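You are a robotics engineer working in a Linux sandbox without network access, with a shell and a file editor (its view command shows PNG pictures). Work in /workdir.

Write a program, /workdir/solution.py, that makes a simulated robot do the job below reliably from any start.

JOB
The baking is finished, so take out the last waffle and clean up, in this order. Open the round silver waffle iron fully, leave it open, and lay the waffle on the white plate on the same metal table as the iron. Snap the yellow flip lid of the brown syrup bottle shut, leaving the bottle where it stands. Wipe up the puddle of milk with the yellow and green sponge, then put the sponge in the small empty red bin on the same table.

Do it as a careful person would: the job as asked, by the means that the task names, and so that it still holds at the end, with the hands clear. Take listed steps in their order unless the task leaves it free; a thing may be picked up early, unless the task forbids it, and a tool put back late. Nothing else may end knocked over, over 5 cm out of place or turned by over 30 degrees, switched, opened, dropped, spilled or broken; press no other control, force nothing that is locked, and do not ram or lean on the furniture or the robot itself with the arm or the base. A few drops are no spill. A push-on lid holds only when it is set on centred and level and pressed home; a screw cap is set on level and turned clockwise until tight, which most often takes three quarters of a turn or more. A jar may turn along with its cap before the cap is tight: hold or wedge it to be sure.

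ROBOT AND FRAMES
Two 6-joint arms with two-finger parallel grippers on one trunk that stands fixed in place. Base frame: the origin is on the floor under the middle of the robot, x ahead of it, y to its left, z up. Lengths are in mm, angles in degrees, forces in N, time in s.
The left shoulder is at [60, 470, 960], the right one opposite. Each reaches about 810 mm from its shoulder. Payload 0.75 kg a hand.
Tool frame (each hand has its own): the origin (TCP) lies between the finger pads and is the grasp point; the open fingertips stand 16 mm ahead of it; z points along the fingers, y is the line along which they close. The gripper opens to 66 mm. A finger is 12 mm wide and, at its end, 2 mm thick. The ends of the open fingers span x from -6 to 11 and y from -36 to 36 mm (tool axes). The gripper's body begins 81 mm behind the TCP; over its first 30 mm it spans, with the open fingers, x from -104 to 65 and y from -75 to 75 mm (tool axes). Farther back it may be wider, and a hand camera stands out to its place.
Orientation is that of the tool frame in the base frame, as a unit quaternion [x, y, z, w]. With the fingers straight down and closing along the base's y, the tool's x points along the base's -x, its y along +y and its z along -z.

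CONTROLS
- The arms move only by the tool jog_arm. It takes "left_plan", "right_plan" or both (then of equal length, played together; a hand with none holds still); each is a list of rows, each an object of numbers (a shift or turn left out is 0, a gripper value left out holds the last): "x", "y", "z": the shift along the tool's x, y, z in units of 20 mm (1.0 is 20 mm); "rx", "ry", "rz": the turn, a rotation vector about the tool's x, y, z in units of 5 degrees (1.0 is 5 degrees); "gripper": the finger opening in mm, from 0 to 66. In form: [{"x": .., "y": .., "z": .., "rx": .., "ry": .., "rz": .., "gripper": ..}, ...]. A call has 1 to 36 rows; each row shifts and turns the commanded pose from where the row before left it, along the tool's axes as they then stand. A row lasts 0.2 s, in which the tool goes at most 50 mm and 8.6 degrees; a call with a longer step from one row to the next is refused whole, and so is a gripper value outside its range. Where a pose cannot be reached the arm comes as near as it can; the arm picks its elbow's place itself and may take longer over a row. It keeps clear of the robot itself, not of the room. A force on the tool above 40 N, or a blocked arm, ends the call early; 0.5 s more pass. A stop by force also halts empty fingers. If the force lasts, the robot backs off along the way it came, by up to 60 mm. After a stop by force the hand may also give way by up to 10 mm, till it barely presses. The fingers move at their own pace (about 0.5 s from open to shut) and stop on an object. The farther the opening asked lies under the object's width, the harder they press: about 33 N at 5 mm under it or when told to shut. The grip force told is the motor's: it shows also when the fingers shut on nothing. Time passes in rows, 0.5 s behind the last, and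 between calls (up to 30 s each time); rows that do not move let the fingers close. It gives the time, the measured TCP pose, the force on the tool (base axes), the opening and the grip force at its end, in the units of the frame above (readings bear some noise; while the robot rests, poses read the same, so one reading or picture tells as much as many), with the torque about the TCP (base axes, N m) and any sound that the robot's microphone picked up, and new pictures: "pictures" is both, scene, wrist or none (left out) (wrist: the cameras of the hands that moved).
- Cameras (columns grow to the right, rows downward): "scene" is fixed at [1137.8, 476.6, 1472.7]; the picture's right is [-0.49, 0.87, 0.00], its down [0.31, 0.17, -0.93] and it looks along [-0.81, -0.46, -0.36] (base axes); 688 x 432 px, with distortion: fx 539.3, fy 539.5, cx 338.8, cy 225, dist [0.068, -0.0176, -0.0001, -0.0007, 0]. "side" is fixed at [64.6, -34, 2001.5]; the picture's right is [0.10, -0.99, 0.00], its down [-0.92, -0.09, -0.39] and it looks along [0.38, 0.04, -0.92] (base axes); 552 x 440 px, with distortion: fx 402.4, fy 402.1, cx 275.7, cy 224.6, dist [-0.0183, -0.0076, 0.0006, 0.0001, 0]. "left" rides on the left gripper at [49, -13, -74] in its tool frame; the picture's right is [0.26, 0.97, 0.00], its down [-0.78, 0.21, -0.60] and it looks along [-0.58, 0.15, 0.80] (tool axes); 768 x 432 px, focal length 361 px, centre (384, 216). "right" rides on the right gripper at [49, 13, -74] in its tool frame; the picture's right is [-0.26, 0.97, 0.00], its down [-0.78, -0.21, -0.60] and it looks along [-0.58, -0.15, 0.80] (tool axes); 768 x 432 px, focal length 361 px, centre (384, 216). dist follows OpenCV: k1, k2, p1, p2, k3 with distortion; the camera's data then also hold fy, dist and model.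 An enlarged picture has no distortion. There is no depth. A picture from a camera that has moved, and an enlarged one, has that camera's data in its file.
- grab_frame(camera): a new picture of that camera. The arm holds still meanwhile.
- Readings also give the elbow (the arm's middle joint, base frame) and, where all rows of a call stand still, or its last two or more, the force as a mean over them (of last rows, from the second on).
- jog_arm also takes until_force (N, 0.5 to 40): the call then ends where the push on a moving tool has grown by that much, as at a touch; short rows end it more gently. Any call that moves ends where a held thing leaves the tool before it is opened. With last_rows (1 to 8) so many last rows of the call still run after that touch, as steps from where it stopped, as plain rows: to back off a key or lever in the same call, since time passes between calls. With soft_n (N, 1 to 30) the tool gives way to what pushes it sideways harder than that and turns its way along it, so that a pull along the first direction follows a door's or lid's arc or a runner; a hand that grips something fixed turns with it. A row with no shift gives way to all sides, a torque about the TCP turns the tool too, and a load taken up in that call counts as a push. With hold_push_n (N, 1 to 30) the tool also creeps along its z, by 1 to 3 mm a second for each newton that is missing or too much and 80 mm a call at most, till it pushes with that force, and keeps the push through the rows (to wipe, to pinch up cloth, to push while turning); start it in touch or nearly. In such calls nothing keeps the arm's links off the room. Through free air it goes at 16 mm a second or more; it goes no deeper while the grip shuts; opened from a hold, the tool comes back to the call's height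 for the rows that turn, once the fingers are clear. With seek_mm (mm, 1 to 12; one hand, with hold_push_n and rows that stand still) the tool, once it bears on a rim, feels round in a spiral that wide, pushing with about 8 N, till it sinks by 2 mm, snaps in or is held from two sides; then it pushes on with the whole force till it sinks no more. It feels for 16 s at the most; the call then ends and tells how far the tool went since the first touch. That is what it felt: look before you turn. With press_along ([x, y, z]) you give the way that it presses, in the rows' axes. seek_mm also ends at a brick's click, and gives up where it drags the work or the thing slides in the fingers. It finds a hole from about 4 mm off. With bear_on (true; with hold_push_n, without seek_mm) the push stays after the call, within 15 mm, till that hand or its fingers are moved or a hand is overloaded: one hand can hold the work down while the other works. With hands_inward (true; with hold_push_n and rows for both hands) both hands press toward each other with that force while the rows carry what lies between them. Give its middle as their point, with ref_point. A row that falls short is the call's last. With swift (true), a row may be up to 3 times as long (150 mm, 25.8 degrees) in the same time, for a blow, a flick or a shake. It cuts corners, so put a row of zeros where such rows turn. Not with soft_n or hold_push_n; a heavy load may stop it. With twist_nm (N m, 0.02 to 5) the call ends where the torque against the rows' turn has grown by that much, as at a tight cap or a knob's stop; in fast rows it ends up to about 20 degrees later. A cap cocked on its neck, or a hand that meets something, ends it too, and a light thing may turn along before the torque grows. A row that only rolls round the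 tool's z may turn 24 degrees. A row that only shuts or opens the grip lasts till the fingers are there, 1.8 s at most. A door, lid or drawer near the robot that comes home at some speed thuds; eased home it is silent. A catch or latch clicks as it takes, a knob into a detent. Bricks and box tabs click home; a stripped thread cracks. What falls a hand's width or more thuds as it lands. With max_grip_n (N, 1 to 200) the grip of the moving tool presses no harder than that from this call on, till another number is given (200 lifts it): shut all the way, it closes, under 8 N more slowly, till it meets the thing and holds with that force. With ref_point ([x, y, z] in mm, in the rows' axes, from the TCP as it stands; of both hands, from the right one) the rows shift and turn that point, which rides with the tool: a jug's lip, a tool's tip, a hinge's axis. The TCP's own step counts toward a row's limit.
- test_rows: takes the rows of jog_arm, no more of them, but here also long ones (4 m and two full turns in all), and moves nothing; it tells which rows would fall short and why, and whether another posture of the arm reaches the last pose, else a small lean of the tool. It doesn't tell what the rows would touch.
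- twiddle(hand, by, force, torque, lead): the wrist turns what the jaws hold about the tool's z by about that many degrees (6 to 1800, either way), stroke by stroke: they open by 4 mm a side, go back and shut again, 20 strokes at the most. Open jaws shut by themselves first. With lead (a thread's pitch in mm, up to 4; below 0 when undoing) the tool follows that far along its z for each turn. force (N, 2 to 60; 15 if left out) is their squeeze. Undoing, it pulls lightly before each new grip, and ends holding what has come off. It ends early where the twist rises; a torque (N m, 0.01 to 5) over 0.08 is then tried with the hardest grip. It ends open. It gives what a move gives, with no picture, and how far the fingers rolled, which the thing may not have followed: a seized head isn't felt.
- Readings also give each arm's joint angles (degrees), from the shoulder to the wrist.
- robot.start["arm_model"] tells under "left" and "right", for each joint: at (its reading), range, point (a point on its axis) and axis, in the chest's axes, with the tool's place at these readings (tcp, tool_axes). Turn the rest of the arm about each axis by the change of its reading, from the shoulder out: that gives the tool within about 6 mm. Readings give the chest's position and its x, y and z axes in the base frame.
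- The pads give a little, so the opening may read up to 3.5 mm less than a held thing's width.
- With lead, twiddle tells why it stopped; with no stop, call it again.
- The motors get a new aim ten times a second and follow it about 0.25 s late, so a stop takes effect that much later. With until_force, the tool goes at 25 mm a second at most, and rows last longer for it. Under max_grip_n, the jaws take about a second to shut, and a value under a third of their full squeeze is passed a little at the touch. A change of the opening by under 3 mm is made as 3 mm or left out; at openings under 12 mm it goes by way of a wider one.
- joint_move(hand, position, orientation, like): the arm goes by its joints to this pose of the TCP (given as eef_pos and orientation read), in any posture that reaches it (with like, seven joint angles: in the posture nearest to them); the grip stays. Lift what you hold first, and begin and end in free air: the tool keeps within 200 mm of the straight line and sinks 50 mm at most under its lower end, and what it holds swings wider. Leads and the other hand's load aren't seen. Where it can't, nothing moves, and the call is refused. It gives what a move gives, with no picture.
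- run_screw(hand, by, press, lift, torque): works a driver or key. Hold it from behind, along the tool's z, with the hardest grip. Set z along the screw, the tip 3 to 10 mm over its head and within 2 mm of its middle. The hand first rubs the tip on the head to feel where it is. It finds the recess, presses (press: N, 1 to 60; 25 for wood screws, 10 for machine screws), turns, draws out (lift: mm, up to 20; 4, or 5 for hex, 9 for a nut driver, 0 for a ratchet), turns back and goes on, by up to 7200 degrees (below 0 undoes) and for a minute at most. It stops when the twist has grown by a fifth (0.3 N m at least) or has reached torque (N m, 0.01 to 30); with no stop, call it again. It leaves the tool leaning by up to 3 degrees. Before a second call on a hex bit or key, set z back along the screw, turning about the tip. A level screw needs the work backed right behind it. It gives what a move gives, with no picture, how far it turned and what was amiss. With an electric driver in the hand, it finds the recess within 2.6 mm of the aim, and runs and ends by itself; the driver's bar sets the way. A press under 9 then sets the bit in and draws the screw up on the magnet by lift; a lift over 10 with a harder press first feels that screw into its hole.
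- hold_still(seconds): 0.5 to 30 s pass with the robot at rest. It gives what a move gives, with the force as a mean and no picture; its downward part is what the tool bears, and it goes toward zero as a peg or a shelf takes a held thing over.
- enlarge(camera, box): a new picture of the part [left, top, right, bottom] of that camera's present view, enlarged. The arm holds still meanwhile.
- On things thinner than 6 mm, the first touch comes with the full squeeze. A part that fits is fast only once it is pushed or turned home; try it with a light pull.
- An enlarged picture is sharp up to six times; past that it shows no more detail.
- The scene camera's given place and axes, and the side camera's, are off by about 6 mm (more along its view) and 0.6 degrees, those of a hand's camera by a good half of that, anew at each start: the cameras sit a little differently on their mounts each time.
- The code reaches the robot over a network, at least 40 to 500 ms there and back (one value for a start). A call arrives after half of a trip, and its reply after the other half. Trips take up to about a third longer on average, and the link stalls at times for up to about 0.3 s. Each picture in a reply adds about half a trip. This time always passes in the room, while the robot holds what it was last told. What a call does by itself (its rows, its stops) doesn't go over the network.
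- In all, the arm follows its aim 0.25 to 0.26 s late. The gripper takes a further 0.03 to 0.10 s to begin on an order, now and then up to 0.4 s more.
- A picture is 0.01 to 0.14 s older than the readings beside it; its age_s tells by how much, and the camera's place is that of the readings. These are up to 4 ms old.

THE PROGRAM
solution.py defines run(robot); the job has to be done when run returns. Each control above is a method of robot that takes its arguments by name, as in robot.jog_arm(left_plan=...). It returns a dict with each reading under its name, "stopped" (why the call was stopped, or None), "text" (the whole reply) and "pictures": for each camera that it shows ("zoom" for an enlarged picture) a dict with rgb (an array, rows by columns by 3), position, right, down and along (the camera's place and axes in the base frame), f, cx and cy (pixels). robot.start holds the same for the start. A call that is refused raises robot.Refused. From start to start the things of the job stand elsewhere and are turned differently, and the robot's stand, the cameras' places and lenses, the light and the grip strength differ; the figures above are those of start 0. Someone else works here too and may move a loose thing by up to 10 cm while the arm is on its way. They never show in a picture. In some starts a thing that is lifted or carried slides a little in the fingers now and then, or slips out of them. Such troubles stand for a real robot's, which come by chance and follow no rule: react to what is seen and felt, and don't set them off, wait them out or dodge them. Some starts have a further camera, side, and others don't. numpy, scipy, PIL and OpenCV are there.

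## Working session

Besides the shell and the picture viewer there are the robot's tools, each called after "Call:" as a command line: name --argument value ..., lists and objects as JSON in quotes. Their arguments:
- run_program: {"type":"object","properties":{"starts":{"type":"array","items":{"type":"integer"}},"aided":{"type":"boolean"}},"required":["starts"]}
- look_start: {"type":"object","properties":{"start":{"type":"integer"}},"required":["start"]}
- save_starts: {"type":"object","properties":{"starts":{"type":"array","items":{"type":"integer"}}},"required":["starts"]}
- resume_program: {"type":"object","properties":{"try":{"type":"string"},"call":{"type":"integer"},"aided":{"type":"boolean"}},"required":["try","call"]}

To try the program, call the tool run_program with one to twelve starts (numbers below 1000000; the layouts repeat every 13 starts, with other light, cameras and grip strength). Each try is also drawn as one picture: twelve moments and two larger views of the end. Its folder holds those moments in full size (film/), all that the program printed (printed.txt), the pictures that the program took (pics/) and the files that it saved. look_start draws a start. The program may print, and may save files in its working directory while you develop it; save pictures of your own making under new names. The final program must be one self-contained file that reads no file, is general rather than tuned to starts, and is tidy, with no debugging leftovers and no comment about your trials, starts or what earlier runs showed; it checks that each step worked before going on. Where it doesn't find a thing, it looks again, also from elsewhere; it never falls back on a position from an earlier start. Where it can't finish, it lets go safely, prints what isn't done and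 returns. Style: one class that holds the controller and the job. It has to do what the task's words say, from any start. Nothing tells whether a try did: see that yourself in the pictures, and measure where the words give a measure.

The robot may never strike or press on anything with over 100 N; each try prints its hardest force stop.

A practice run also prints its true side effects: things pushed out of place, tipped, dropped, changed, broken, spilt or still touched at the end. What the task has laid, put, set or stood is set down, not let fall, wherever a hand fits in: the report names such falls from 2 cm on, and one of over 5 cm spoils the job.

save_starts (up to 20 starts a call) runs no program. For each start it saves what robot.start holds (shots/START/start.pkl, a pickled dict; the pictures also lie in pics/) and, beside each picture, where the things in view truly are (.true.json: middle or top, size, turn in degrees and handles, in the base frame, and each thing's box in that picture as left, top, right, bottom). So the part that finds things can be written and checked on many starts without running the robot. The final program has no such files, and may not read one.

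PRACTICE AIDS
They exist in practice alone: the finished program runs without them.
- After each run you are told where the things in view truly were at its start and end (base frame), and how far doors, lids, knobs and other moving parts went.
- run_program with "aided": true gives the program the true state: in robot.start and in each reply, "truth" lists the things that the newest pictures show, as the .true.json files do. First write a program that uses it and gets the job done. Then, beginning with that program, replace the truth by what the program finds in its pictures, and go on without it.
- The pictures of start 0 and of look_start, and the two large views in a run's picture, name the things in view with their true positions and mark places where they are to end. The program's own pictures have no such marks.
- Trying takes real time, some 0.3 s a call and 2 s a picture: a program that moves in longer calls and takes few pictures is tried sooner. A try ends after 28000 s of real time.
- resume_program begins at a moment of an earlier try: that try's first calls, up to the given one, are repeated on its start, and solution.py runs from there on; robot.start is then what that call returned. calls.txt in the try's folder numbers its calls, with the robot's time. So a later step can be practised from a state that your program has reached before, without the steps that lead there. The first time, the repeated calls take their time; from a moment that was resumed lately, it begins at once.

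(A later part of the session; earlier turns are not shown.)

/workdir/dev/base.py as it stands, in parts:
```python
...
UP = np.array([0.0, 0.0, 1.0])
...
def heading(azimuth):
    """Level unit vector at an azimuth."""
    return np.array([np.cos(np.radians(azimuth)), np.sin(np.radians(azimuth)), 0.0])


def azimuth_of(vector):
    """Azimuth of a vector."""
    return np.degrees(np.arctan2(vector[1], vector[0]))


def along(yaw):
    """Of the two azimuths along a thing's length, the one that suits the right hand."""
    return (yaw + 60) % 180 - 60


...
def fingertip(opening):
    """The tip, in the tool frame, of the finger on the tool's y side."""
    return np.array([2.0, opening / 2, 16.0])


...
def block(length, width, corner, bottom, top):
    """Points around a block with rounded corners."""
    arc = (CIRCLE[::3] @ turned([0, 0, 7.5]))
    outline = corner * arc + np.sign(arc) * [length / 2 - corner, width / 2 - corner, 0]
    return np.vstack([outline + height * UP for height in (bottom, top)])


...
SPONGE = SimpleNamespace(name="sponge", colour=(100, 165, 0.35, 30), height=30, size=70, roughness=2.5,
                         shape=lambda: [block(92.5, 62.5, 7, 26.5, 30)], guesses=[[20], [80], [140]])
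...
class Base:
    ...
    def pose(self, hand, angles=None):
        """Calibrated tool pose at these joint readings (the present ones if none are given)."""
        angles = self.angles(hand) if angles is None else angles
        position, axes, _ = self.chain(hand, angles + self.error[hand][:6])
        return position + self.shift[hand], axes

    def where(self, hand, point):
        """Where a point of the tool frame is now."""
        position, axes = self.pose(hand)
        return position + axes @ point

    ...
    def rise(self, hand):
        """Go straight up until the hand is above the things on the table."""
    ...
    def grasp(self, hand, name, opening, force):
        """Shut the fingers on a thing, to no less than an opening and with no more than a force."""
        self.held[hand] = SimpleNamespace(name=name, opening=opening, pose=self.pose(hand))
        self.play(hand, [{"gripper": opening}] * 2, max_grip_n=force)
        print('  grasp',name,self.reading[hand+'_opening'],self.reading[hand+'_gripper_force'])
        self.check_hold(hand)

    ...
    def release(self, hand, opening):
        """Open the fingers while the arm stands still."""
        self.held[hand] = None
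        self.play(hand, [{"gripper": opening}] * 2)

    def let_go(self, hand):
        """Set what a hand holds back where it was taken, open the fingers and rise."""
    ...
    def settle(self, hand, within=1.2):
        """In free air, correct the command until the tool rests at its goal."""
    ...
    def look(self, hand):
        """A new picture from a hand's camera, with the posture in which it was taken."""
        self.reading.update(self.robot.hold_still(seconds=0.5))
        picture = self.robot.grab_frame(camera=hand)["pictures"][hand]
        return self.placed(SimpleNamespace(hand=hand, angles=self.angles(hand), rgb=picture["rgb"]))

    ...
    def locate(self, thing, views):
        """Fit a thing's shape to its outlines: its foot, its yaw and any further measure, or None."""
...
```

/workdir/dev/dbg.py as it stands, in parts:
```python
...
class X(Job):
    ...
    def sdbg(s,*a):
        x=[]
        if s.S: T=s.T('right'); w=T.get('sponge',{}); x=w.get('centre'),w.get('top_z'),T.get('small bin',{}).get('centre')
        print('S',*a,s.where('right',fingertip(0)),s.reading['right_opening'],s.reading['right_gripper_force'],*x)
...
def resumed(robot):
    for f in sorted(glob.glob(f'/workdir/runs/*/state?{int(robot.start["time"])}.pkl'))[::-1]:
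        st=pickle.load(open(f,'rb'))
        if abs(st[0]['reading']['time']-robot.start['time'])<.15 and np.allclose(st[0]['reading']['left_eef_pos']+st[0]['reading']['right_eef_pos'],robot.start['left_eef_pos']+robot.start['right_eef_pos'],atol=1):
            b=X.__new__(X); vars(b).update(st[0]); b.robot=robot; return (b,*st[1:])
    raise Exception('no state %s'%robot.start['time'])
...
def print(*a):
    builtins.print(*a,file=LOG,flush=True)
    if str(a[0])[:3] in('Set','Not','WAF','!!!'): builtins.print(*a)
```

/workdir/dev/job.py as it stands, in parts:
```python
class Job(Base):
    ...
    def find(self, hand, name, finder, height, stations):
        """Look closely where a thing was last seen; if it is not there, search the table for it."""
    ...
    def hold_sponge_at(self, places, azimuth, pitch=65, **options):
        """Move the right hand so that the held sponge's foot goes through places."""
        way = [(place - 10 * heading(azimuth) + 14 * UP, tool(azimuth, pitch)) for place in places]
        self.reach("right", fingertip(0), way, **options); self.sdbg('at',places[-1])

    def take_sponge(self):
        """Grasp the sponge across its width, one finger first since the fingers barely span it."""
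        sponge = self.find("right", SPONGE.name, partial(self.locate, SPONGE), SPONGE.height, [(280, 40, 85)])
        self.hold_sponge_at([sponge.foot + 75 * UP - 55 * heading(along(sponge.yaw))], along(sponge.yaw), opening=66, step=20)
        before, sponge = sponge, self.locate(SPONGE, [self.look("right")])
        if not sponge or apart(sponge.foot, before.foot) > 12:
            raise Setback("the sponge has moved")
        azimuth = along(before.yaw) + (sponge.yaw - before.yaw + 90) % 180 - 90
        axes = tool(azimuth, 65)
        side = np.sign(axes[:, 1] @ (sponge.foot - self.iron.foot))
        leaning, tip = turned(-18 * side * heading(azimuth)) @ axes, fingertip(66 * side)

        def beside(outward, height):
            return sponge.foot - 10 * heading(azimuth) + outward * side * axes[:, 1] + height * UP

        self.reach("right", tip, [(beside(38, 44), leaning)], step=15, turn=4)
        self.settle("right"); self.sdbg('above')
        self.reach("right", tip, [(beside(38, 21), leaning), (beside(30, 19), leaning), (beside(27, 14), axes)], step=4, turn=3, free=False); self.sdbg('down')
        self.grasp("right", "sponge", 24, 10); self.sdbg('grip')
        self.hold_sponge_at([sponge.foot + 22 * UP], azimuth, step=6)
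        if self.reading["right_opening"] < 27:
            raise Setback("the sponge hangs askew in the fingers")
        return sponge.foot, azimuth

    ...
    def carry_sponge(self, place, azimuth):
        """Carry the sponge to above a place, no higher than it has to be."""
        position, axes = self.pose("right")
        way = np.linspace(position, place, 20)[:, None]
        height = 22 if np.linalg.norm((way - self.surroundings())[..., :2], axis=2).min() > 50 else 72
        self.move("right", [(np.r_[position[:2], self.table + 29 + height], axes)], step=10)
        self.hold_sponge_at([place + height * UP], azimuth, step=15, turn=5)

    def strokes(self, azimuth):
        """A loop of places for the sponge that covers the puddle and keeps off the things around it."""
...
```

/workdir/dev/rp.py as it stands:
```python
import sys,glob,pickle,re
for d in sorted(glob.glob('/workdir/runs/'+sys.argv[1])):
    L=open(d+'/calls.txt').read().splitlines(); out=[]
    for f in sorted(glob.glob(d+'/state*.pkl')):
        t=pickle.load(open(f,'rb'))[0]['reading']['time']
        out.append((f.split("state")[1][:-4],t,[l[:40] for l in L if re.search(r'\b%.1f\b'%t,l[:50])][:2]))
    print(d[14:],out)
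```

```bash
cd /workdir && sed -n 295,360p dev/base.py
```

```text
            self.play(hand, [{"gripper": held.opening}] * 2)
            if self.reading[force] < 1.2:
                self.held[hand] = None
                raise Setback(f"the {held.name} is not in the fingers")

    def release(self, hand, opening):
        """Open the fingers while the arm stands still."""
        self.held[hand] = None
        self.play(hand, [{"gripper": opening}] * 2)

    def let_go(self, hand):
        """Set what a hand holds back where it was taken, open the fingers and rise."""
        if self.held[hand]:
            position, axes = self.held[hand].pose
            with suppress(Setback):
                self.move(hand, [(np.r_[position[:2], self.pose(hand)[0][2]], axes), (position, axes)], step=8, turn=4, free=False)
        self.release(hand, 66 if hand == "right" else max(20, self.reading["left_opening"]))
        self.rise(hand)
        self.release(hand, 66)

    def can_follow(self, hand, way):
        """Whether a way is in reach without stretching the arm out."""
        try:
            return self.postures(hand, way)[-1][2] > 30
        except Setback:
            return False

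    def postures(self, hand, way, step=35.0, turn=6.5):
        """Joint readings along straight lines through poses; raises if one is out of reach."""
        chain = [self.goal[hand]]
        start, facing = self.pose(hand, chain[0])
        for position, axes in way:
            swing = turn_of(facing.T @ axes)
            count = int(max(np.linalg.norm(position - start) / step, np.linalg.norm(swing) / turn)) + 1
            for part in np.arange(1, count + 1) / count:
                chain.append(self.angles_for(hand, start + part * (position - start), facing @ turned(part * swing), chain[-1]))
            start, facing = np.array(position, float), axes
        return chain[1:]

    def settle(self, hand, within=1.2):
        """In free air, correct the command until the tool rests at its goal."""
        goal = self.goal[hand]
        for _ in range(5):
            angles = self.angles(hand)
            if np.linalg.norm(self.pose(hand, goal)[0] - self.pose(hand, angles)[0]) < within:
                break
            miss = goal - angles
            least = 0.7 * self.drag(hand, goal, miss)
            lead = self.lead[hand] + 0.8 * miss
            self.lead[hand] = np.where((np.abs(miss) > 0.12) & (np.sign(miss) * (least - lead) > 0), least, lead)
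            if not self.play(hand, self.rows_to(hand, goal + self.lead[hand])):
                break

    # -------------------------------------------------------------------- vision

    def look(self, hand):
        """A new picture from a hand's camera, with the posture in which it was taken."""
        self.reading.update(self.robot.hold_still(seconds=0.5))
        picture = self.robot.grab_frame(camera=hand)["pictures"][hand]
        return self.placed(SimpleNamespace(hand=hand, angles=self.angles(hand), rgb=picture["rgb"]))

    def lens(self, hand):
        """Calibrated place and axes of a hand's camera in the tool frame."""
        place, axes = self.mount[hand]
        return place + self.error[hand][6:9], axes @ turned(self.error[hand][9:12])
```

```bash
cd /workdir && for d in runs/034*; do echo == $d; grep -n -A200 "bin \[" $d/log.txt | grep -v "^[0-9]*-W " | tail -n 60 | cut -c1-150; done; ls runs/034_start100 | head -30; python3 dev/rp.py '034*'
```

```text
== runs/034_start100
5:   bin [ 492.9 -322.8   92. ] 930 0.97
6-   patch [ 338. -322.] [ 410. -250.] 3924 0.95 True
7-   plate [414. 142.] 0.96 0.27
8-   waffle [ 487.6 -105.8   -6.9   55. ] 389 0.94
16-  grasp waffle 8.3 4.2
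18-STOP stopped in row 5 (left hand): the held thing left the tool; the comman 5.5 3.7  172.8
28-  grasp waffle 10.1 3.3
29-STOP stopped in row 5 (left hand): the held thing left the tool; the comman 6.9 4.4  194.5
44-   waffle [412.1 137.8   2.1  21.5] 364 0.93
45-   plate [416. 140.] 0.83 0.23
46-   bottle [ 336.9 -183.8   88.8   69.3] 234 1.0
47-   bottle [ 337.1 -183.7   90.4   -1.5] 170 1.0
48:   bin [ 492.7 -322.9   92.1] 177 1.0
49-   sponge [ 362.2 -364.    -0.9] 110 1.0
50-S at [ 307.2 -363.1  926.1] [ 295.9 -363.8  940.6] 66.0 0.0
51-   sponge [ 361.  -363.8  178.9] 154 0.89
52-S above [ 351.8 -370.3  906.1] 66.0 0.1
53-S down [ 350.4 -356.9  866.2] 66.0 0.1
54-  grasp sponge 38.0 6.9
55-S grip [ 351.5 -355.8  866.3] 38.0 6.9
56-S at [ 361.  -363.8  873.1] [ 348.9 -364.7  885.6] 29.2 5.5
57-S at [ 359.4 -301.7  873.1] [ 357.7 -313.3  885.9] 25.1 5.1
58-S at [ 359.4 -301.7  845.1] [ 361.6 -307.4  866.4] 24.6 3.7
59-S at [ 361.  -363.8  873.1] [ 347.  -363.9  886.9] 24.6 3.0
60:   bin [ 493.6 -322.5   91.8] 337 1.0
61-   sponge [ 363.7 -330.1    2. ] 106 1.0
62-S at [ 308.7 -332.   926.1] [ 297.1 -332.3  941.2] 66.0 0.0
63-   sponge [ 362.5 -330.5  182. ] 153 0.88
64-S above [ 352.5 -336.9  904.9] 66.0 0.0
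65-S down [ 351.4 -323.7  866.2] 66.0 0.0
66-  grasp sponge 38.4 6.0
67-S grip [ 352.3 -322.2  866.5] 38.4 6.0
68-S at [ 362.5 -330.5  873.1] [ 349.8 -331.6  885.4] 28.1 4.9
69-S at [ 493.6 -322.5  923.1] [ 490.6 -334.7  932.3] 24.6 3.9
70-S at [ 493.6 -322.5  917.1] [ 492.5 -334.4  928.7] 24.8 4.4
71-S at [ 493.6 -322.5  903.1] [ 491.9 -331.7  916.2] 24.8 4.4
72-S at [ 493.6 -322.5  887.1] [ 493.1 -332.5  902.5] 24.8 3.9
73-S 44 [ 492.5 -332.8  896.3] 43.9 0.0
74-S at [ 493.6 -322.5  888.1] [ 492.1 -332.6  896.4] 43.9 0.0
75-S 55 [ 492.8 -332.2  896.8] 55.0 0.2
76-S at [ 493.6 -322.5  893.1] [ 491.2 -332.8  897.2] 55.0 0.0
77-S 60 [ 491.2 -332.9  897.7] 59.8 0.0
78-S at [ 493.6 -322.5  900.1] [ 492.3 -332.5  906. ] 59.8 0.1
79-S 66 [ 492.2 -332.6  907.2] 66.0 0.0
80-S at [ 493.6 -322.5  985.1] [ 493.3 -332.   991.8] 66.0 0.1
== runs/034_start101
5:   bin [ 502.9 -357.8    0.1] 799 0.94
6-   patch [ 340. -350.] [ 422. -290.] 3760 0.9 True
7-   plate [372.  98.] 0.87 0.34
8-   waffle [ 487.  -147.3    2.9   55.5] 361 0.97
16-STOP stopped in row 2 (left hand): the held thing left the tool; the comman 5.2 3.3  170.3
17-  grasp waffle 5.2 3.3
19-STOP stopped in row 4 (left hand): the held thing left the tool; the comman 4.4 1.8  173.8
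20-Setback in laying the waffle on the plate: the waffle is not in the fingers
21-  resync left [-2.1 -2.1 -8.8]
22-   plate [374.  98.] 0.86 0.28
23-   waffle [ 485.7 -140.5   -2.1   55.2] 363 0.93
24-  resync left [3.8 2.2 9.3]
26-  resync left [-1.8 -1.4 -8.7]
33-  grasp waffle 4.4 3.4
34-STOP stopped in row 1 (left hand): the held thing left the tool; the comman 4.4 2.9  221.0
41-  resync left [-1.8 -1.1 -9.4]
46-  grasp waffle 8.1 6.5
61-   waffle [378.9  88.9   0.5  20.6] 352 0.92
62-   plate [380.  84.] 0.82 0.22
63-   bottle [ 338.7 -228.7   89.4   68.8] 231 1.0
64-   bottle [ 338.5 -228.4   92.6   -3.2] 167 1.0
65:   bin [ 503.7 -357.6    0.4] 172 1.0
66-   sponge [ 358.9 -395.4   77.1] 104 1.0
67-S at [ 346.6 -449.   926.9] [ 344.2 -459.6  940.2] 65.5 0.1
68-   sponge [ 359.2 -396.3   76.9] 150 0.81
69-S above [ 350.6 -404.3  905. ] 65.5 0.0
70-S down [ 363.6 -409.4  865.8] 65.9 0.5
71-STOP stopped in row 2 (right hand): the held thing left the tool; the comma 18.1 13.2  341.7
72-  grasp sponge 18.1 13.2
73-S grip [ 362.8 -410.5  864.5] 18.1 13.2
74-S at [ 359.2 -396.3  873.9] [ 355.1 -405.6  885.8] 25.2 5.0
75-Setback in wiping up the milk: the sponge hangs askew in the fingers
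76:   bin [ 503.2 -357.6    0.3] 174 1.0
77-Setback in wiping up the milk: the sponge was not found
78:   bin [ 503.3 -357.6    0.2] 173 1.0
79-Setback in wiping up the milk: the sponge was not found
80:   bin [ 503.6 -357.6  180.3] 175 1.0
81-Setback in wiping up the milk: the sponge was not found
82:   bin [ 503.3 -357.9  180.3] 176 1.0
83-Setback in wiping up the milk: the sponge was not found
84-Not done: wiping up the milk, putting the sponge in the bin
== runs/034_start102
5:   bin [ 509.2 -311.8    0.3] 868 0.96
6-   patch [ 348. -312.] [ 422. -246.] 3736 0.92 True
7-   plate [416. 134.] 0.96 0.32
8-   waffle [ 499.2 -105.    -5.3   54.7] 397 0.94
16-  grasp waffle 11.8 2.7
18-STOP stopped in row 5 (left hand): the held thing left the tool; the comman 5.0 4.7  159.4
28-  grasp waffle 9.0 6.1
43-   waffle [414.1 130.    2.7  22.1] 367 0.92
44-   plate [418. 130.] 0.81 0.22
45-   bottle [ 342.7 -182.6   91.    69.2] 231 1.0
46-   bottle [ 342.7 -182.2   94.3   -4.8] 170 1.0
47:   bin [ 509.6 -311.8    0.6] 174 1.0
48-   sponge [ 357.  -367.1   17.5] 121 1.0
49-S at [ 304.5 -383.6  925.6] [ 296.9 -386.1  940.2] 66.0 0.0
50-   sponge [ 355.1 -367.5   17.4] 154 0.73
51-S above [ 348.6 -376.7  906.1] 66.0 0.0
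52-S down [ 345.6 -362.5  865.3] 66.0 0.1
53-  grasp sponge 39.4 6.4
54-S grip [ 343.7 -361.8  863.6] 39.4 6.4
55-S at [ 355.1 -367.5  872.6] [ 347.5 -368.2  887.7] 28.8 6.1
56-S at [ 370.5 -295.   872.6] [ 373.2 -303.5  886.6] 24.2 4.9
57-STOP stopped in row 28 (right hand): the held thing left the tool; the comm 24.2 4.9  283.0
58-STOP stopped in row 3 (right hand): the held thing left the tool; the comma 24.2 4.7  284.9
59-STOP stopped in row 9 (right hand): the held thing left the tool; the comma 24.2 4.9  295.7
60-S at [ 370.5 -295.   844.6] [ 373.4 -302.7  865.4] 24.2 4.0
61-S at [ 355.1 -367.5  872.6] [ 345.3 -372.5  884.7] 24.2 5.1
62:   bin [ 522.  -310.6  180. ] 322 1.0
63-   sponge [ 359.4 -356.9   15.9] 117 1.0
64-S at [ 306.5 -372.   925.6] [ 296.4 -376.8  939.2] 65.7 0.0
65-   sponge [ 357.1 -357.4   15.5] 157 0.63
66-S above [ 349.3 -366.7  904.7] 65.7 0.0
67-S down [ 343.9 -356.5  862.5] 65.7 0.1
68-  grasp sponge 24.8 5.1
69-S grip [ 343.7 -356.8  861.7] 24.8 5.1
70-S at [ 357.1 -357.4  872.6] [ 346.  -361.2  886.1] 24.8 5.5
71-Setback in putting the sponge in the bin: the sponge hangs askew in the fingers
72:   bin [ 521.2 -310.4  180. ] 336 1.0
73-Setback in putting the sponge in the bin: the sponge was not found
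74:   bin [ 521.6 -310.5  180. ] 337 1.0
75-Setback in putting the sponge in the bin: the sponge was not found
76:   bin [ 521.6 -310.2  180.1] 337 1.0
77-Setback in putting the sponge in the bin: the sponge was not found
78:   bin [ 521.7 -310.3  180.1] 335 1.0
79-Setback in putting the sponge in the bin: the sponge was not found
80-Not done: putting the sponge in the bin
calls.txt
film
film.png
log.txt
pics
printed.txt
solution.py
stateA100.pkl
stateD339.pkl
stateE402.pkl
stateH379.pkl
stateL231.pkl
stateS267.pkl
stateW147.pkl
034_start100 [('A100', 100.0, ['71 100.0 s jog_arm']), ('D339', 339.1, ['200 339.1 s hold_still']), ('E402', 402.2, ['241 402.2 s hold_still']), ('H379', 379.1, ['225 379.1 s hold_still']), ('L231', 231.9, ['146 231.9 s hold_still']), ('S267', 267.7, ['169 267.7 s hold_still']), ('W147', 147.4, ['98 147.4 s hold_still'])]
034_start101 [('A101', 101.1, ['71 101.1 s jog_arm']), ('L282', 282.4, ['178 282.4 s hold_still']), ('S321', 321.5, ['203 321.5 s hold_still']), ('S358', 358.9, ['223 358.9 s hold_still']), ('S431', 431.4, ['279 431.4 s hold_still']), ('S499', 499.6, ['331 499.6 s hold_still']), ('S567', 567.6, ['383 567.6 s hold_still']), ('W148', 148.8, ['98 148.8 s hold_still']), ('W198', 198.7, ['130 198.7 s hold_still'])]
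034_start102 [('A95', 95.6, ['71 95.6 s jog_arm']), ('D336', 336.5, ['203 336.5 s hold_still']), ('L213', 213.6, ['140 213.6 s hold_still']), ('S248', 248.4, ['164 248.4 s hold_still']), ('W136', 136.4, ['93 136.4 s hold_still'])]
```

```bash
cd /workdir && ls runs/034_start100/pics | tail -n 30 | tr '\n' ' '; cat dev/z.py; cat dev/m.py
```

```text
194_right.json 194_right.png 197_right.json 197_right.png 201_right.json 201_right.png 204_right.json 204_right.png 207_right.json 207_right.png 229_right.json 229_right.png 232_right.json 232_right.png 236_right.json 236_right.png 239_right.json 239_right.png 242_right.json 242_right.png 245_right.json 245_right.png 248_right.json 248_right.png 263_right.json 263_right.png 277_right.json 277_right.png 280_right.json 280_right.png import glob,cv2,numpy as np,sys
# z.py run cam first count [x0 y0 x1 y1 scale cols]
fs=sorted(glob.glob(f'/workdir/runs/{sys.argv[1]}/pics/*_{sys.argv[2]}.png')); a=int(sys.argv[3]); n=int(sys.argv[4]); fs=fs[a:][:n]
x0,y0,x1,y1,s,c=[float(v) for v in sys.argv[5:]] or (200,40,600,290,1,3)
print([f.split('/')[-1] for f in fs]); c=int(c)
ims=[cv2.resize(cv2.imread(f)[int(y0):int(y1),int(x0):int(x1)],None,fx=s,fy=s,interpolation=cv2.INTER_AREA if s<1 else cv2.INTER_CUBIC) for f in fs]
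for i,f in zip(ims,fs): cv2.putText(i,f.split('/')[-1][:3],(3,14),0,0.45,(0,255,255),1)
while len(ims)%c: ims.append(ims[0]*0)
cv2.imwrite('/workdir/view/a.png',np.vstack([np.hstack(ims[i:i+c]) for i in range(0,len(ims),c)]))
import sys,cv2,numpy as np,os
# m.py out cols width files...
out,cols,W=sys.argv[1],int(sys.argv[2]),int(sys.argv[3])
if os.path.exists(out): os.remove(out)
ims=[]
for f in sys.argv[4:]:
    im=cv2.imread(f); s=W/im.shape[1]; im=cv2.resize(im,(W,int(im.shape[0]*s)),interpolation=cv2.INTER_AREA if s<1 else cv2.INTER_CUBIC)
    cv2.putText(im,'/'.join(f.replace('/pics','').replace('runs/','').split('/')[-2:])[:-4],(3,14),0,0.45,(0,255,255),1); ims.append(im)
rows=[]
for i in range(0,len(ims),cols):
    r=ims[i:i+cols]; H=max(x.shape[0] for x in r); c=np.zeros((H,W*cols,3),np.uint8)
    for j,x in enumerate(r): c[:x.shape[0],j*W:(j+1)*W]=x
    rows.append(c)
cv2.imwrite(out,np.vstack(rows))
```

View /workdir/runs/034_start100/film.png

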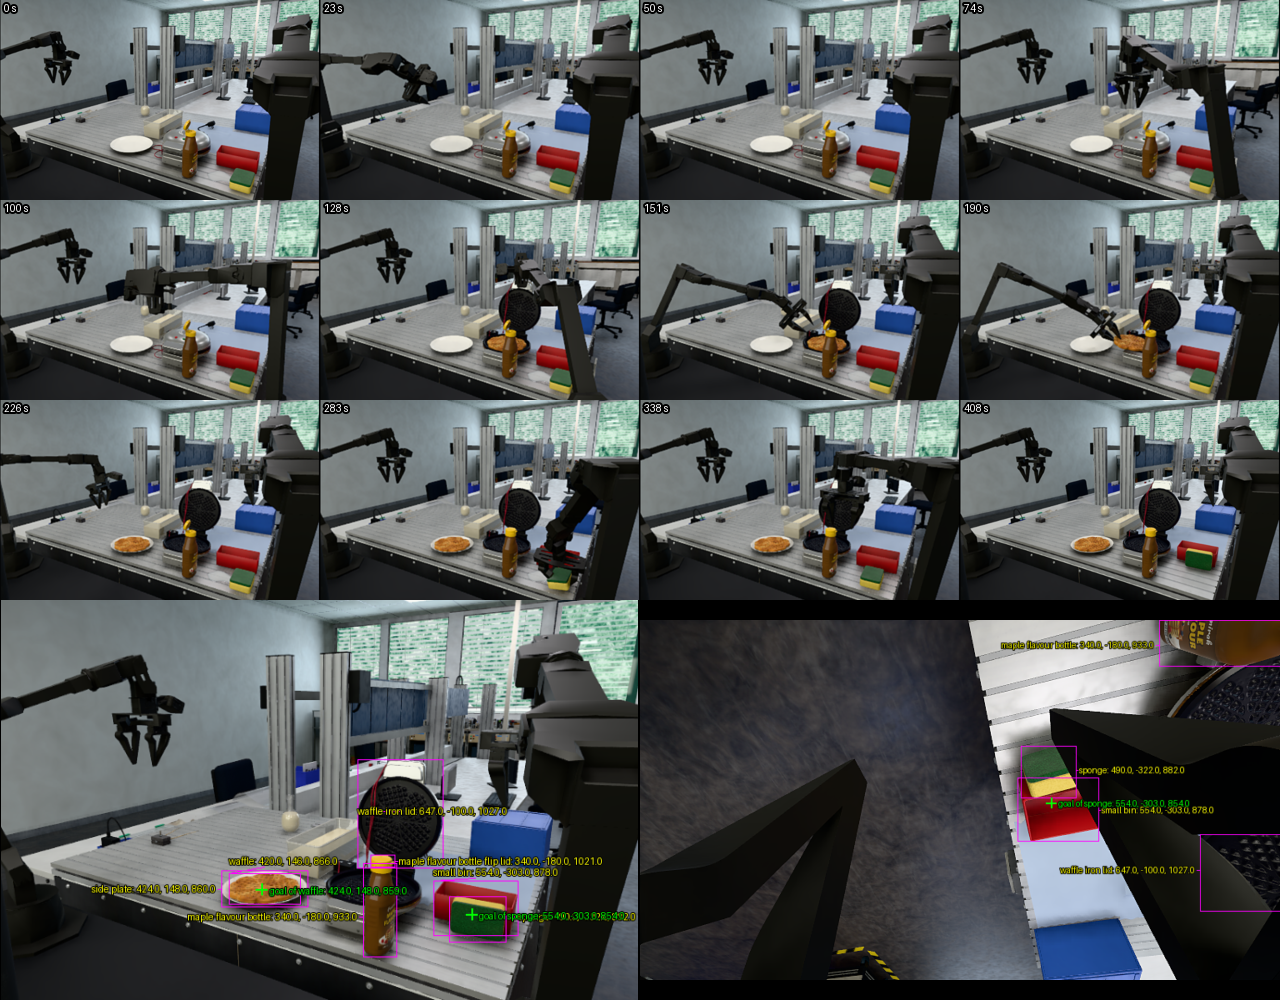

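```bash
cd /workdir && python3 dev/m.py view/a.png 2 640 runs/034_start100/pics/{207,229,248,263}_right.png; ls runs | tr '\n' ' '
```

```text
004_start14 004_start34 005_start34 006_start14 007_start34 008_start42 009_start42 010_start42 011_start42 012_start42 013_start14 014_start14 015_start10 015_start16 015_start2 015_start21 015_start4 015_start7 016_start10 016_start16 016_start2 016_start21 016_start4 016_start7 017_start10 017_start21 017_start4 017_start7 018_start10 018_start21 018_start4 019_start10 019_start21 019_start4 020_start4 021_start21 022_start4 023_start21 024_start21 025_start21 026_start4 027_start4 028_start1 028_start10 028_start3 028_start5 029_start10 030_start10 031_start3 032_start3 033_start10 034_start100 034_start101 034_start102 
```

View /workdir/view/a.png

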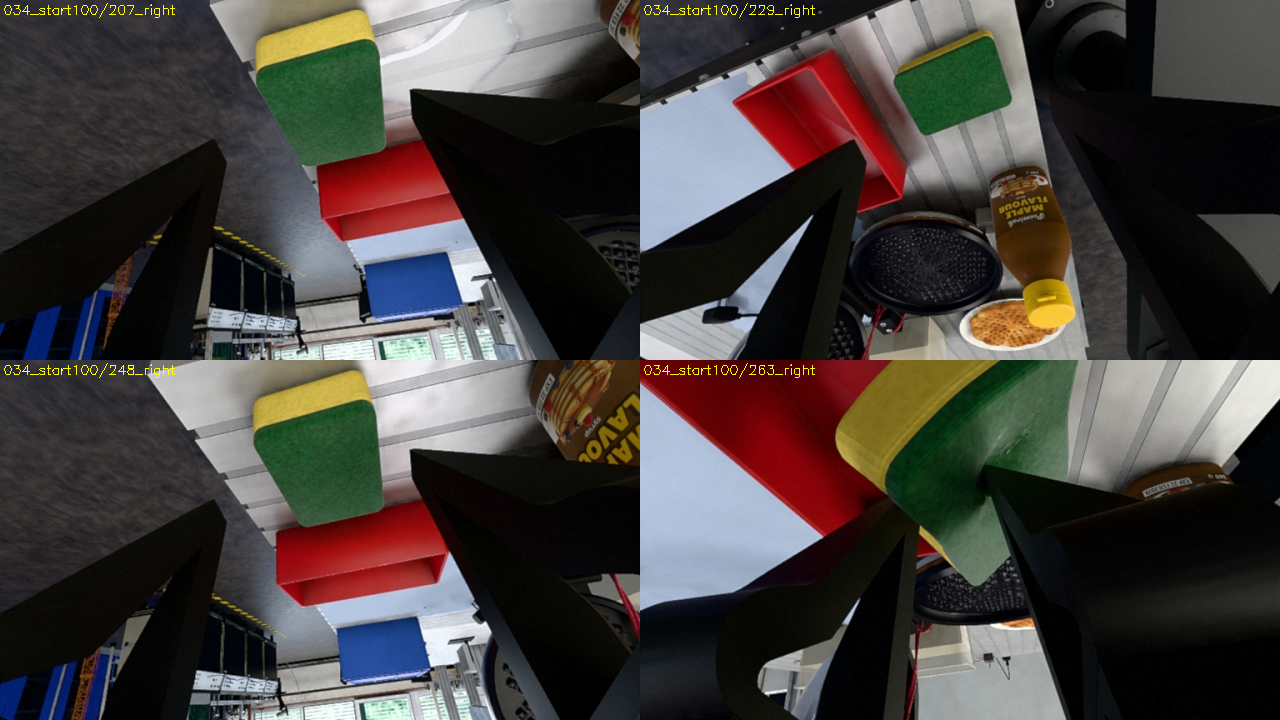

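```bash
cd /workdir && python3 - <<'E'
import re
s=open('dev/job.py').read()
s=s.replace('''(beside(38, 21), leaning), (beside(30, 19), leaning), (beside(27, 14), axes)], step=4, turn=3, free=False); self.sdbg('down')
        self.grasp("right", "sponge", 24, 10); self.sdbg('grip')''','''(beside(38, 21), leaning), (beside(30, 19), leaning), (beside(27, 14), axes), (beside(30, self.depth), axes)], step=4, turn=3, free=False); self.sdbg('down')
        self.grasp("right", "sponge", self.squeeze, 12); self.sdbg('grip')''')
open('dev/job.py','w').write(s)
E
cat > dev/e12.py <<'E'
def run(robot):
    s,=resumed(robot); s.S=1
    for s.depth,s.squeeze in ((7,46),(7,40),(12,46),(7,34)):
        print('---',s.depth,s.squeeze)
        home,yaw=s.take_sponge()
        s.look('right')
        s.reading.update(robot.hold_still(seconds=10)); s.sdbg('wait')
        az=90; loop=s.strokes(az); start=(loop[0]+loop[1])/2
        s.carry_sponge(start,az)
        s.hold_sponge_at(np.array([start]+loop[1:]+[loop[0],loop[3]])-(6+14-s.depth)*UP,az,step=7,free=False)
        s.hold_sponge_at(np.array(loop[4:]+loop[::-1]+[start])-(6+14-s.depth)*UP,az,step=7,free=False)
        s.carry_sponge(home,yaw); s.look('right')
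        s.let_go('right'); s.sdbg('back')
E
dev/mk e12
```

```text
(no output)
```

Call:
resume_program --try "034_start100" --call 169 --aided true

```text
start 100: the program crashed; ended at 288 s after 14 calls; force stops 0; side effects: sponge was laid on the spill, not wiped over it; picture: runs/035_start100/film.png
truly, at the start (base frame, mm): waffle iron lid middle [480.0, -100.0, 925.0], turned to -0.0 degrees (shut 0.0, open 100.0); side plate middle [423.0, 150.0, 860.0], turned 163.0 degrees; maple flavour bottle flip lid middle [340.0, -164.0, 1037.0], turned to 70.0 degrees (shut 0.0, open 150.0); sponge middle [370.0, -360.0, 866.0]; red bin top [502.0, -316.0, 854.0], turned -177.0 degrees; maple flavour bottle middle [340.0, -180.0, 933.0], turned 0.0 degrees; small bin middle [502.0, -316.0, 878.0], turned -177.0 degrees
truly, at the end (base frame, mm): waffle iron lid middle [647.0, -100.0, 1028.0], turned to 100.0 degrees (shut 0.0, open 100.0); waffle middle [420.0, 146.0, 866.0]; side plate middle [424.0, 148.0, 860.0], turned 164.0 degrees; maple flavour bottle flip lid middle [340.0, -180.0, 1021.0], turned to -0.0 degrees (shut 0.0, open 150.0); sponge middle [370.0, -358.0, 883.0]; red bin top [502.0, -316.0, 854.0], turned -177.0 degrees; small bin middle [502.0, -316.0, 878.0], turned -177.0 degrees; maple flavour bottle middle [340.0, -180.0, 933.0], turned 0.0 degrees; waffle iron middle [485.0, -100.0, 876.0], turned -90.0 degrees; paper towel middle [728.0, -290.0, 850.0], its own corners [[558.0, -180.0, 850.0], [558.0, -400.0, 850.0], [898.0, -400.0, 850.0], [898.0, -180.0, 850.0]], 100% lying open; front pull cord middle [611.0, -32.0, 956.0]; browning dial middle [674.0, -100.0, 1013.0], turned to 0.0 degrees (shut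 0.0, open 240.0); rear pull cord middle [615.0, -11.0, 958.0]
truly, parts that move: waffle iron lid turns from 0 (shut) to 100 (open) degrees: -0 at the start, -0 to 100 on the way, 100 at the end; maple flavour bottle flip lid turns from 0 (shut) to 150 (open) degrees: 70 at the start, -0 to 70 on the way, -0 at the end; browning dial turns from 0 (shut) to 240 (open) degrees: 0 at the start, 0 to 0 on the way, 0 at the end
Traceback (most recent call last):
  File "solution.py", line 932, in run
    home,yaw=s.take_sponge()
             ~~~~~~~~~~~~~^^
  File "solution.py", line 809, in take_sponge
    self.grasp("right", "sponge", self.squeeze, 12); self.sdbg('grip')
    ~~~~~~~~~~^^^^^^^^^^^^^^^^^^^^^^^^^^^^^^^^^^^^^
  File "solution.py", line 289, in grasp
    self.check_hold(hand)
    ~~~~~~~~~~~~~~~^^^^^^
  File "solution.py", line 298, in check_hold
    raise Setback(f"the {held.name} is not in the fingers")
<run_path>.Setback: the sponge is not in the fingers
```

```bash
cd /workdir && cat runs/035*/log.txt | cut -c1-170
```

```text
--- 7 46
   sponge [ 362.8 -364.    -0.9] 109 1.0
S at [ 307.8 -363.1  926.1] [ 296.4 -364.   940.4] 66.0 0.1 [370.0, -360.0, 866.0] 882.0 [502.0, -316.0, 878.0]
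   sponge [ 360.9 -364.2   -1.2] 157 0.62
S above [ 351.  -371.2  905.6] 66.0 0.1 [370.0, -360.0, 866.0] 882.0 [502.0, -316.0, 878.0]
S down [ 349.4 -361.5  857. ] 66.0 0.1 [371.0, -359.0, 883.0] 915.0 [502.0, -316.0, 878.0]
  grasp sponge 45.1 0.1
```

```bash
cd /workdir && cat > dev/e12.py <<'E'
PAD = SimpleNamespace(name="pad", colour=(100, 165, 0.35, 30), height=30, size=70, roughness=1.0,
                         shape=lambda top: [block(92.5, 62.5, 7, top-3.5, top)], guesses=[[20,30], [80,30], [140,30]])
def rel(s,tag):
    p=s.locate(PAD,[s.look('right')])
    T=s.T('right').get('sponge',{})
    if not p: print(tag,'none',T.get('centre'),T.get('top_z'),s.reading['right_opening'],s.reading['right_gripper_force']); return None
    pos,ax=s.pose('right'); tip=s.where('right',fingertip(0)); az=azimuth_of(ax[:,1])-90
    yaw=az+(p.yaw-az+90)%180-90
    d=tip-p.foot
    print(tag,'side %.1f along %.1f over top %.1f yaw %.1f'%(d@heading(yaw+90),d@heading(yaw),d[2]-p.measure,yaw-az),tip,T.get('centre'),T.get('top_z'),s.reading['right_opening'],s.reading['right_gripper_force'])
    return p.foot+(p.measure-30)*UP,yaw,d@heading(yaw+90)
def take(s,depth,squeeze):
    sp = s.find("right", SPONGE.name, partial(s.locate, SPONGE), SPONGE.height, [(280, 40, 85)])
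    foot,az=sp.foot,along(sp.yaw)
    s.hold_sponge_at([foot+70*UP],az,opening=66,step=20)
    for i in range(5):
        s.hold_sponge_at([foot+23*UP],az,step=8); s.settle('right',0.7)
        foot,az,e=rel(s,'above')
        if abs(e)<0.6: break
    s.hold_sponge_at([foot+10*UP],az,step=4,free=False); rel(s,'half')
    s.hold_sponge_at([foot+(depth-14)*UP],az,step=4,free=False); rel(s,'down')
    s.grasp('right','sponge',squeeze,12); rel(s,'grip')
    s.hold_sponge_at([foot+22*UP],az,step=6); rel(s,'lift')
    return foot,az
def run(robot):
    s,=resumed(robot); s.sdbg=lambda *a:0
    for depth,squeeze,ny in ((7,46,45),(7,40,90),(12,46,-30),(7,34,0)):
      try:
        print('---',depth,squeeze)
        home,yaw=take(s,depth,squeeze)
        az=90; loop=s.strokes(az); start=(loop[0]+loop[1])/2
        s.carry_sponge(start,az)
        s.hold_sponge_at(np.array([start]+loop[1:]+[loop[0],loop[3]])-(4+14-depth)*UP,az,step=7,free=False); rel(s,'wipe')
        s.hold_sponge_at(np.array(loop[4:]+loop[::-1]+[start])-(4+14-depth)*UP,az,step=7,free=False); rel(s,'wipe')
        s.carry_sponge(home,ny); rel(s,'carried')
        s.hold_sponge_at([home+(depth-14)*UP],ny,step=4,free=False); s.release('right',66); s.rise('right')
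      except Setback as e:
        print('Setback',e); s.let_go('right')
E
dev/mk e12
```

```text
(no output)
```

Call:
resume_program --try "034_start100" --call 169 --aided true

```text
start 100: the program crashed; ended at 358 s after 62 calls; force stops 0; side effects: none; picture: runs/036_start100/film.png
truly, at the start (base frame, mm): waffle iron lid middle [480.0, -100.0, 925.0], turned to -0.0 degrees (shut 0.0, open 100.0); side plate middle [423.0, 150.0, 860.0], turned 163.0 degrees; maple flavour bottle flip lid middle [340.0, -164.0, 1037.0], turned to 70.0 degrees (shut 0.0, open 150.0); sponge middle [370.0, -360.0, 866.0]; red bin top [502.0, -316.0, 854.0], turned -177.0 degrees; maple flavour bottle middle [340.0, -180.0, 933.0], turned 0.0 degrees; small bin middle [502.0, -316.0, 878.0], turned -177.0 degrees
truly, at the end (base frame, mm): waffle iron lid middle [647.0, -100.0, 1028.0], turned to 100.0 degrees (shut 0.0, open 100.0); waffle middle [420.0, 146.0, 866.0]; side plate middle [424.0, 148.0, 860.0], turned 164.0 degrees; maple flavour bottle flip lid middle [340.0, -180.0, 1021.0], turned to -0.0 degrees (shut 0.0, open 150.0); sponge middle [370.0, -361.0, 866.0]; red bin top [502.0, -316.0, 854.0], turned -177.0 degrees; small bin middle [502.0, -316.0, 878.0], turned -177.0 degrees; maple flavour bottle middle [340.0, -180.0, 933.0], turned 0.0 degrees; waffle iron middle [485.0, -100.0, 876.0], turned -90.0 degrees; paper towel middle [728.0, -290.0, 850.0], its own corners [[558.0, -180.0, 850.0], [558.0, -400.0, 850.0], [898.0, -400.0, 850.0], [898.0, -180.0, 850.0]], 100% lying open; front pull cord middle [611.0, -32.0, 956.0]; rear pull cord middle [615.0, -11.0, 958.0]
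truly, parts that move: waffle iron lid turns from 0 (shut) to 100 (open) degrees: -0 at the start, -0 to 100 on the way, 100 at the end; maple flavour bottle flip lid turns from 0 (shut) to 150 (open) degrees: 70 at the start, -0 to 70 on the way, -0 at the end
Traceback (most recent call last):
  File "solution.py", line 957, in run
    home,yaw=take(s,depth,squeeze)
             ~~~~^^^^^^^^^^^^^^^^^
  File "solution.py", line 945, in take
    foot,az,e=rel(s,'above')
    ^^^^^^^^^
TypeError: cannot unpack non-iterable NoneType object
```

```bash
cd /workdir && cat runs/036*/log.txt | cut -c1-170
```

```text
--- 7 46
   sponge [ 362.5 -363.7   -1. ] 110 1.0
   pad [ 362.6 -363.5   -0.3   29.8] 273 0.57
above side 0.3 along -11.1 over top 6.4 yaw 0.6 [ 351.5 -363.2  887.3] [370.0, -360.0, 866.0] 882.0 66.0 0.0
   pad [ 253.  -369.1   -3.6   62.3] 275 1.0
half side 10.4 along 97.1 over top -39.5 yaw -2.8 [ 350.6 -364.8  874. ] [370.0, -361.0, 866.0] 882.0 66.0 0.0
down none [370.0, -361.0, 866.0] 882.0 66.0 0.0
  grasp sponge 47.1 5.9
grip none [370.0, -362.0, 866.0] 882.0 47.1 5.4
   pad [ 253.5 -375.1   -3.5   76.5] 283 1.0
lift side 15.5 along 96.4 over top -42.3 yaw -2.4 [ 350.6 -365.4  885.4] [371.0, -362.0, 897.0] 913.0 47.1 5.6
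   pad [ 345.5 -371.1   22.5   42.8] 208 1.0
wipe side 72.8 along 62.4 over top -39.6 yaw -67.2 [ 375.2 -280.   854.3] [381.0, -263.0, 866.0] 882.0 47.1 5.6
wipe none [367.0, -296.0, 866.0] 882.0 47.1 5.9
   pad [ 272.7 -424.2   43.    73.2] 230 1.0
carried side -18.1 along 93.4 over top -39.8 yaw -1.7 [ 353.5 -373.8  884.6] [370.0, -361.0, 894.0] 911.0 47.1 5.4
--- 7 40
   sponge [ 362.8 -364.6   45.6] 114 1.0
   pad [ 371.8 -365.9  115.1    5.7] 219 0.23
above none [370.0, -361.0, 866.0] 882.0 66.0 0.0
```

```bash
cd /workdir && ls runs/036_start100/pics/*.png | tr '\n' ' ' | sed 's/runs\/036_start100\/pics\///g'; f=($(ls runs/036_start100/pics/*_right.png)); python3 dev/m.py view/a.png 2 640 ${f[1]} ${f[5]} ${f[9]} ${f[-1]}
```

```text
204_right.png 214_right.png 215_right.png 218_right.png 219_right.png 222_right.png 223_right.png 226_right.png 227_right.png 231_right.png 232_right.png 239_right.png 240_right.png 244_right.png 245_right.png 250_right.png 251_right.png 257_right.png 267_right.png 268_right.png 
```

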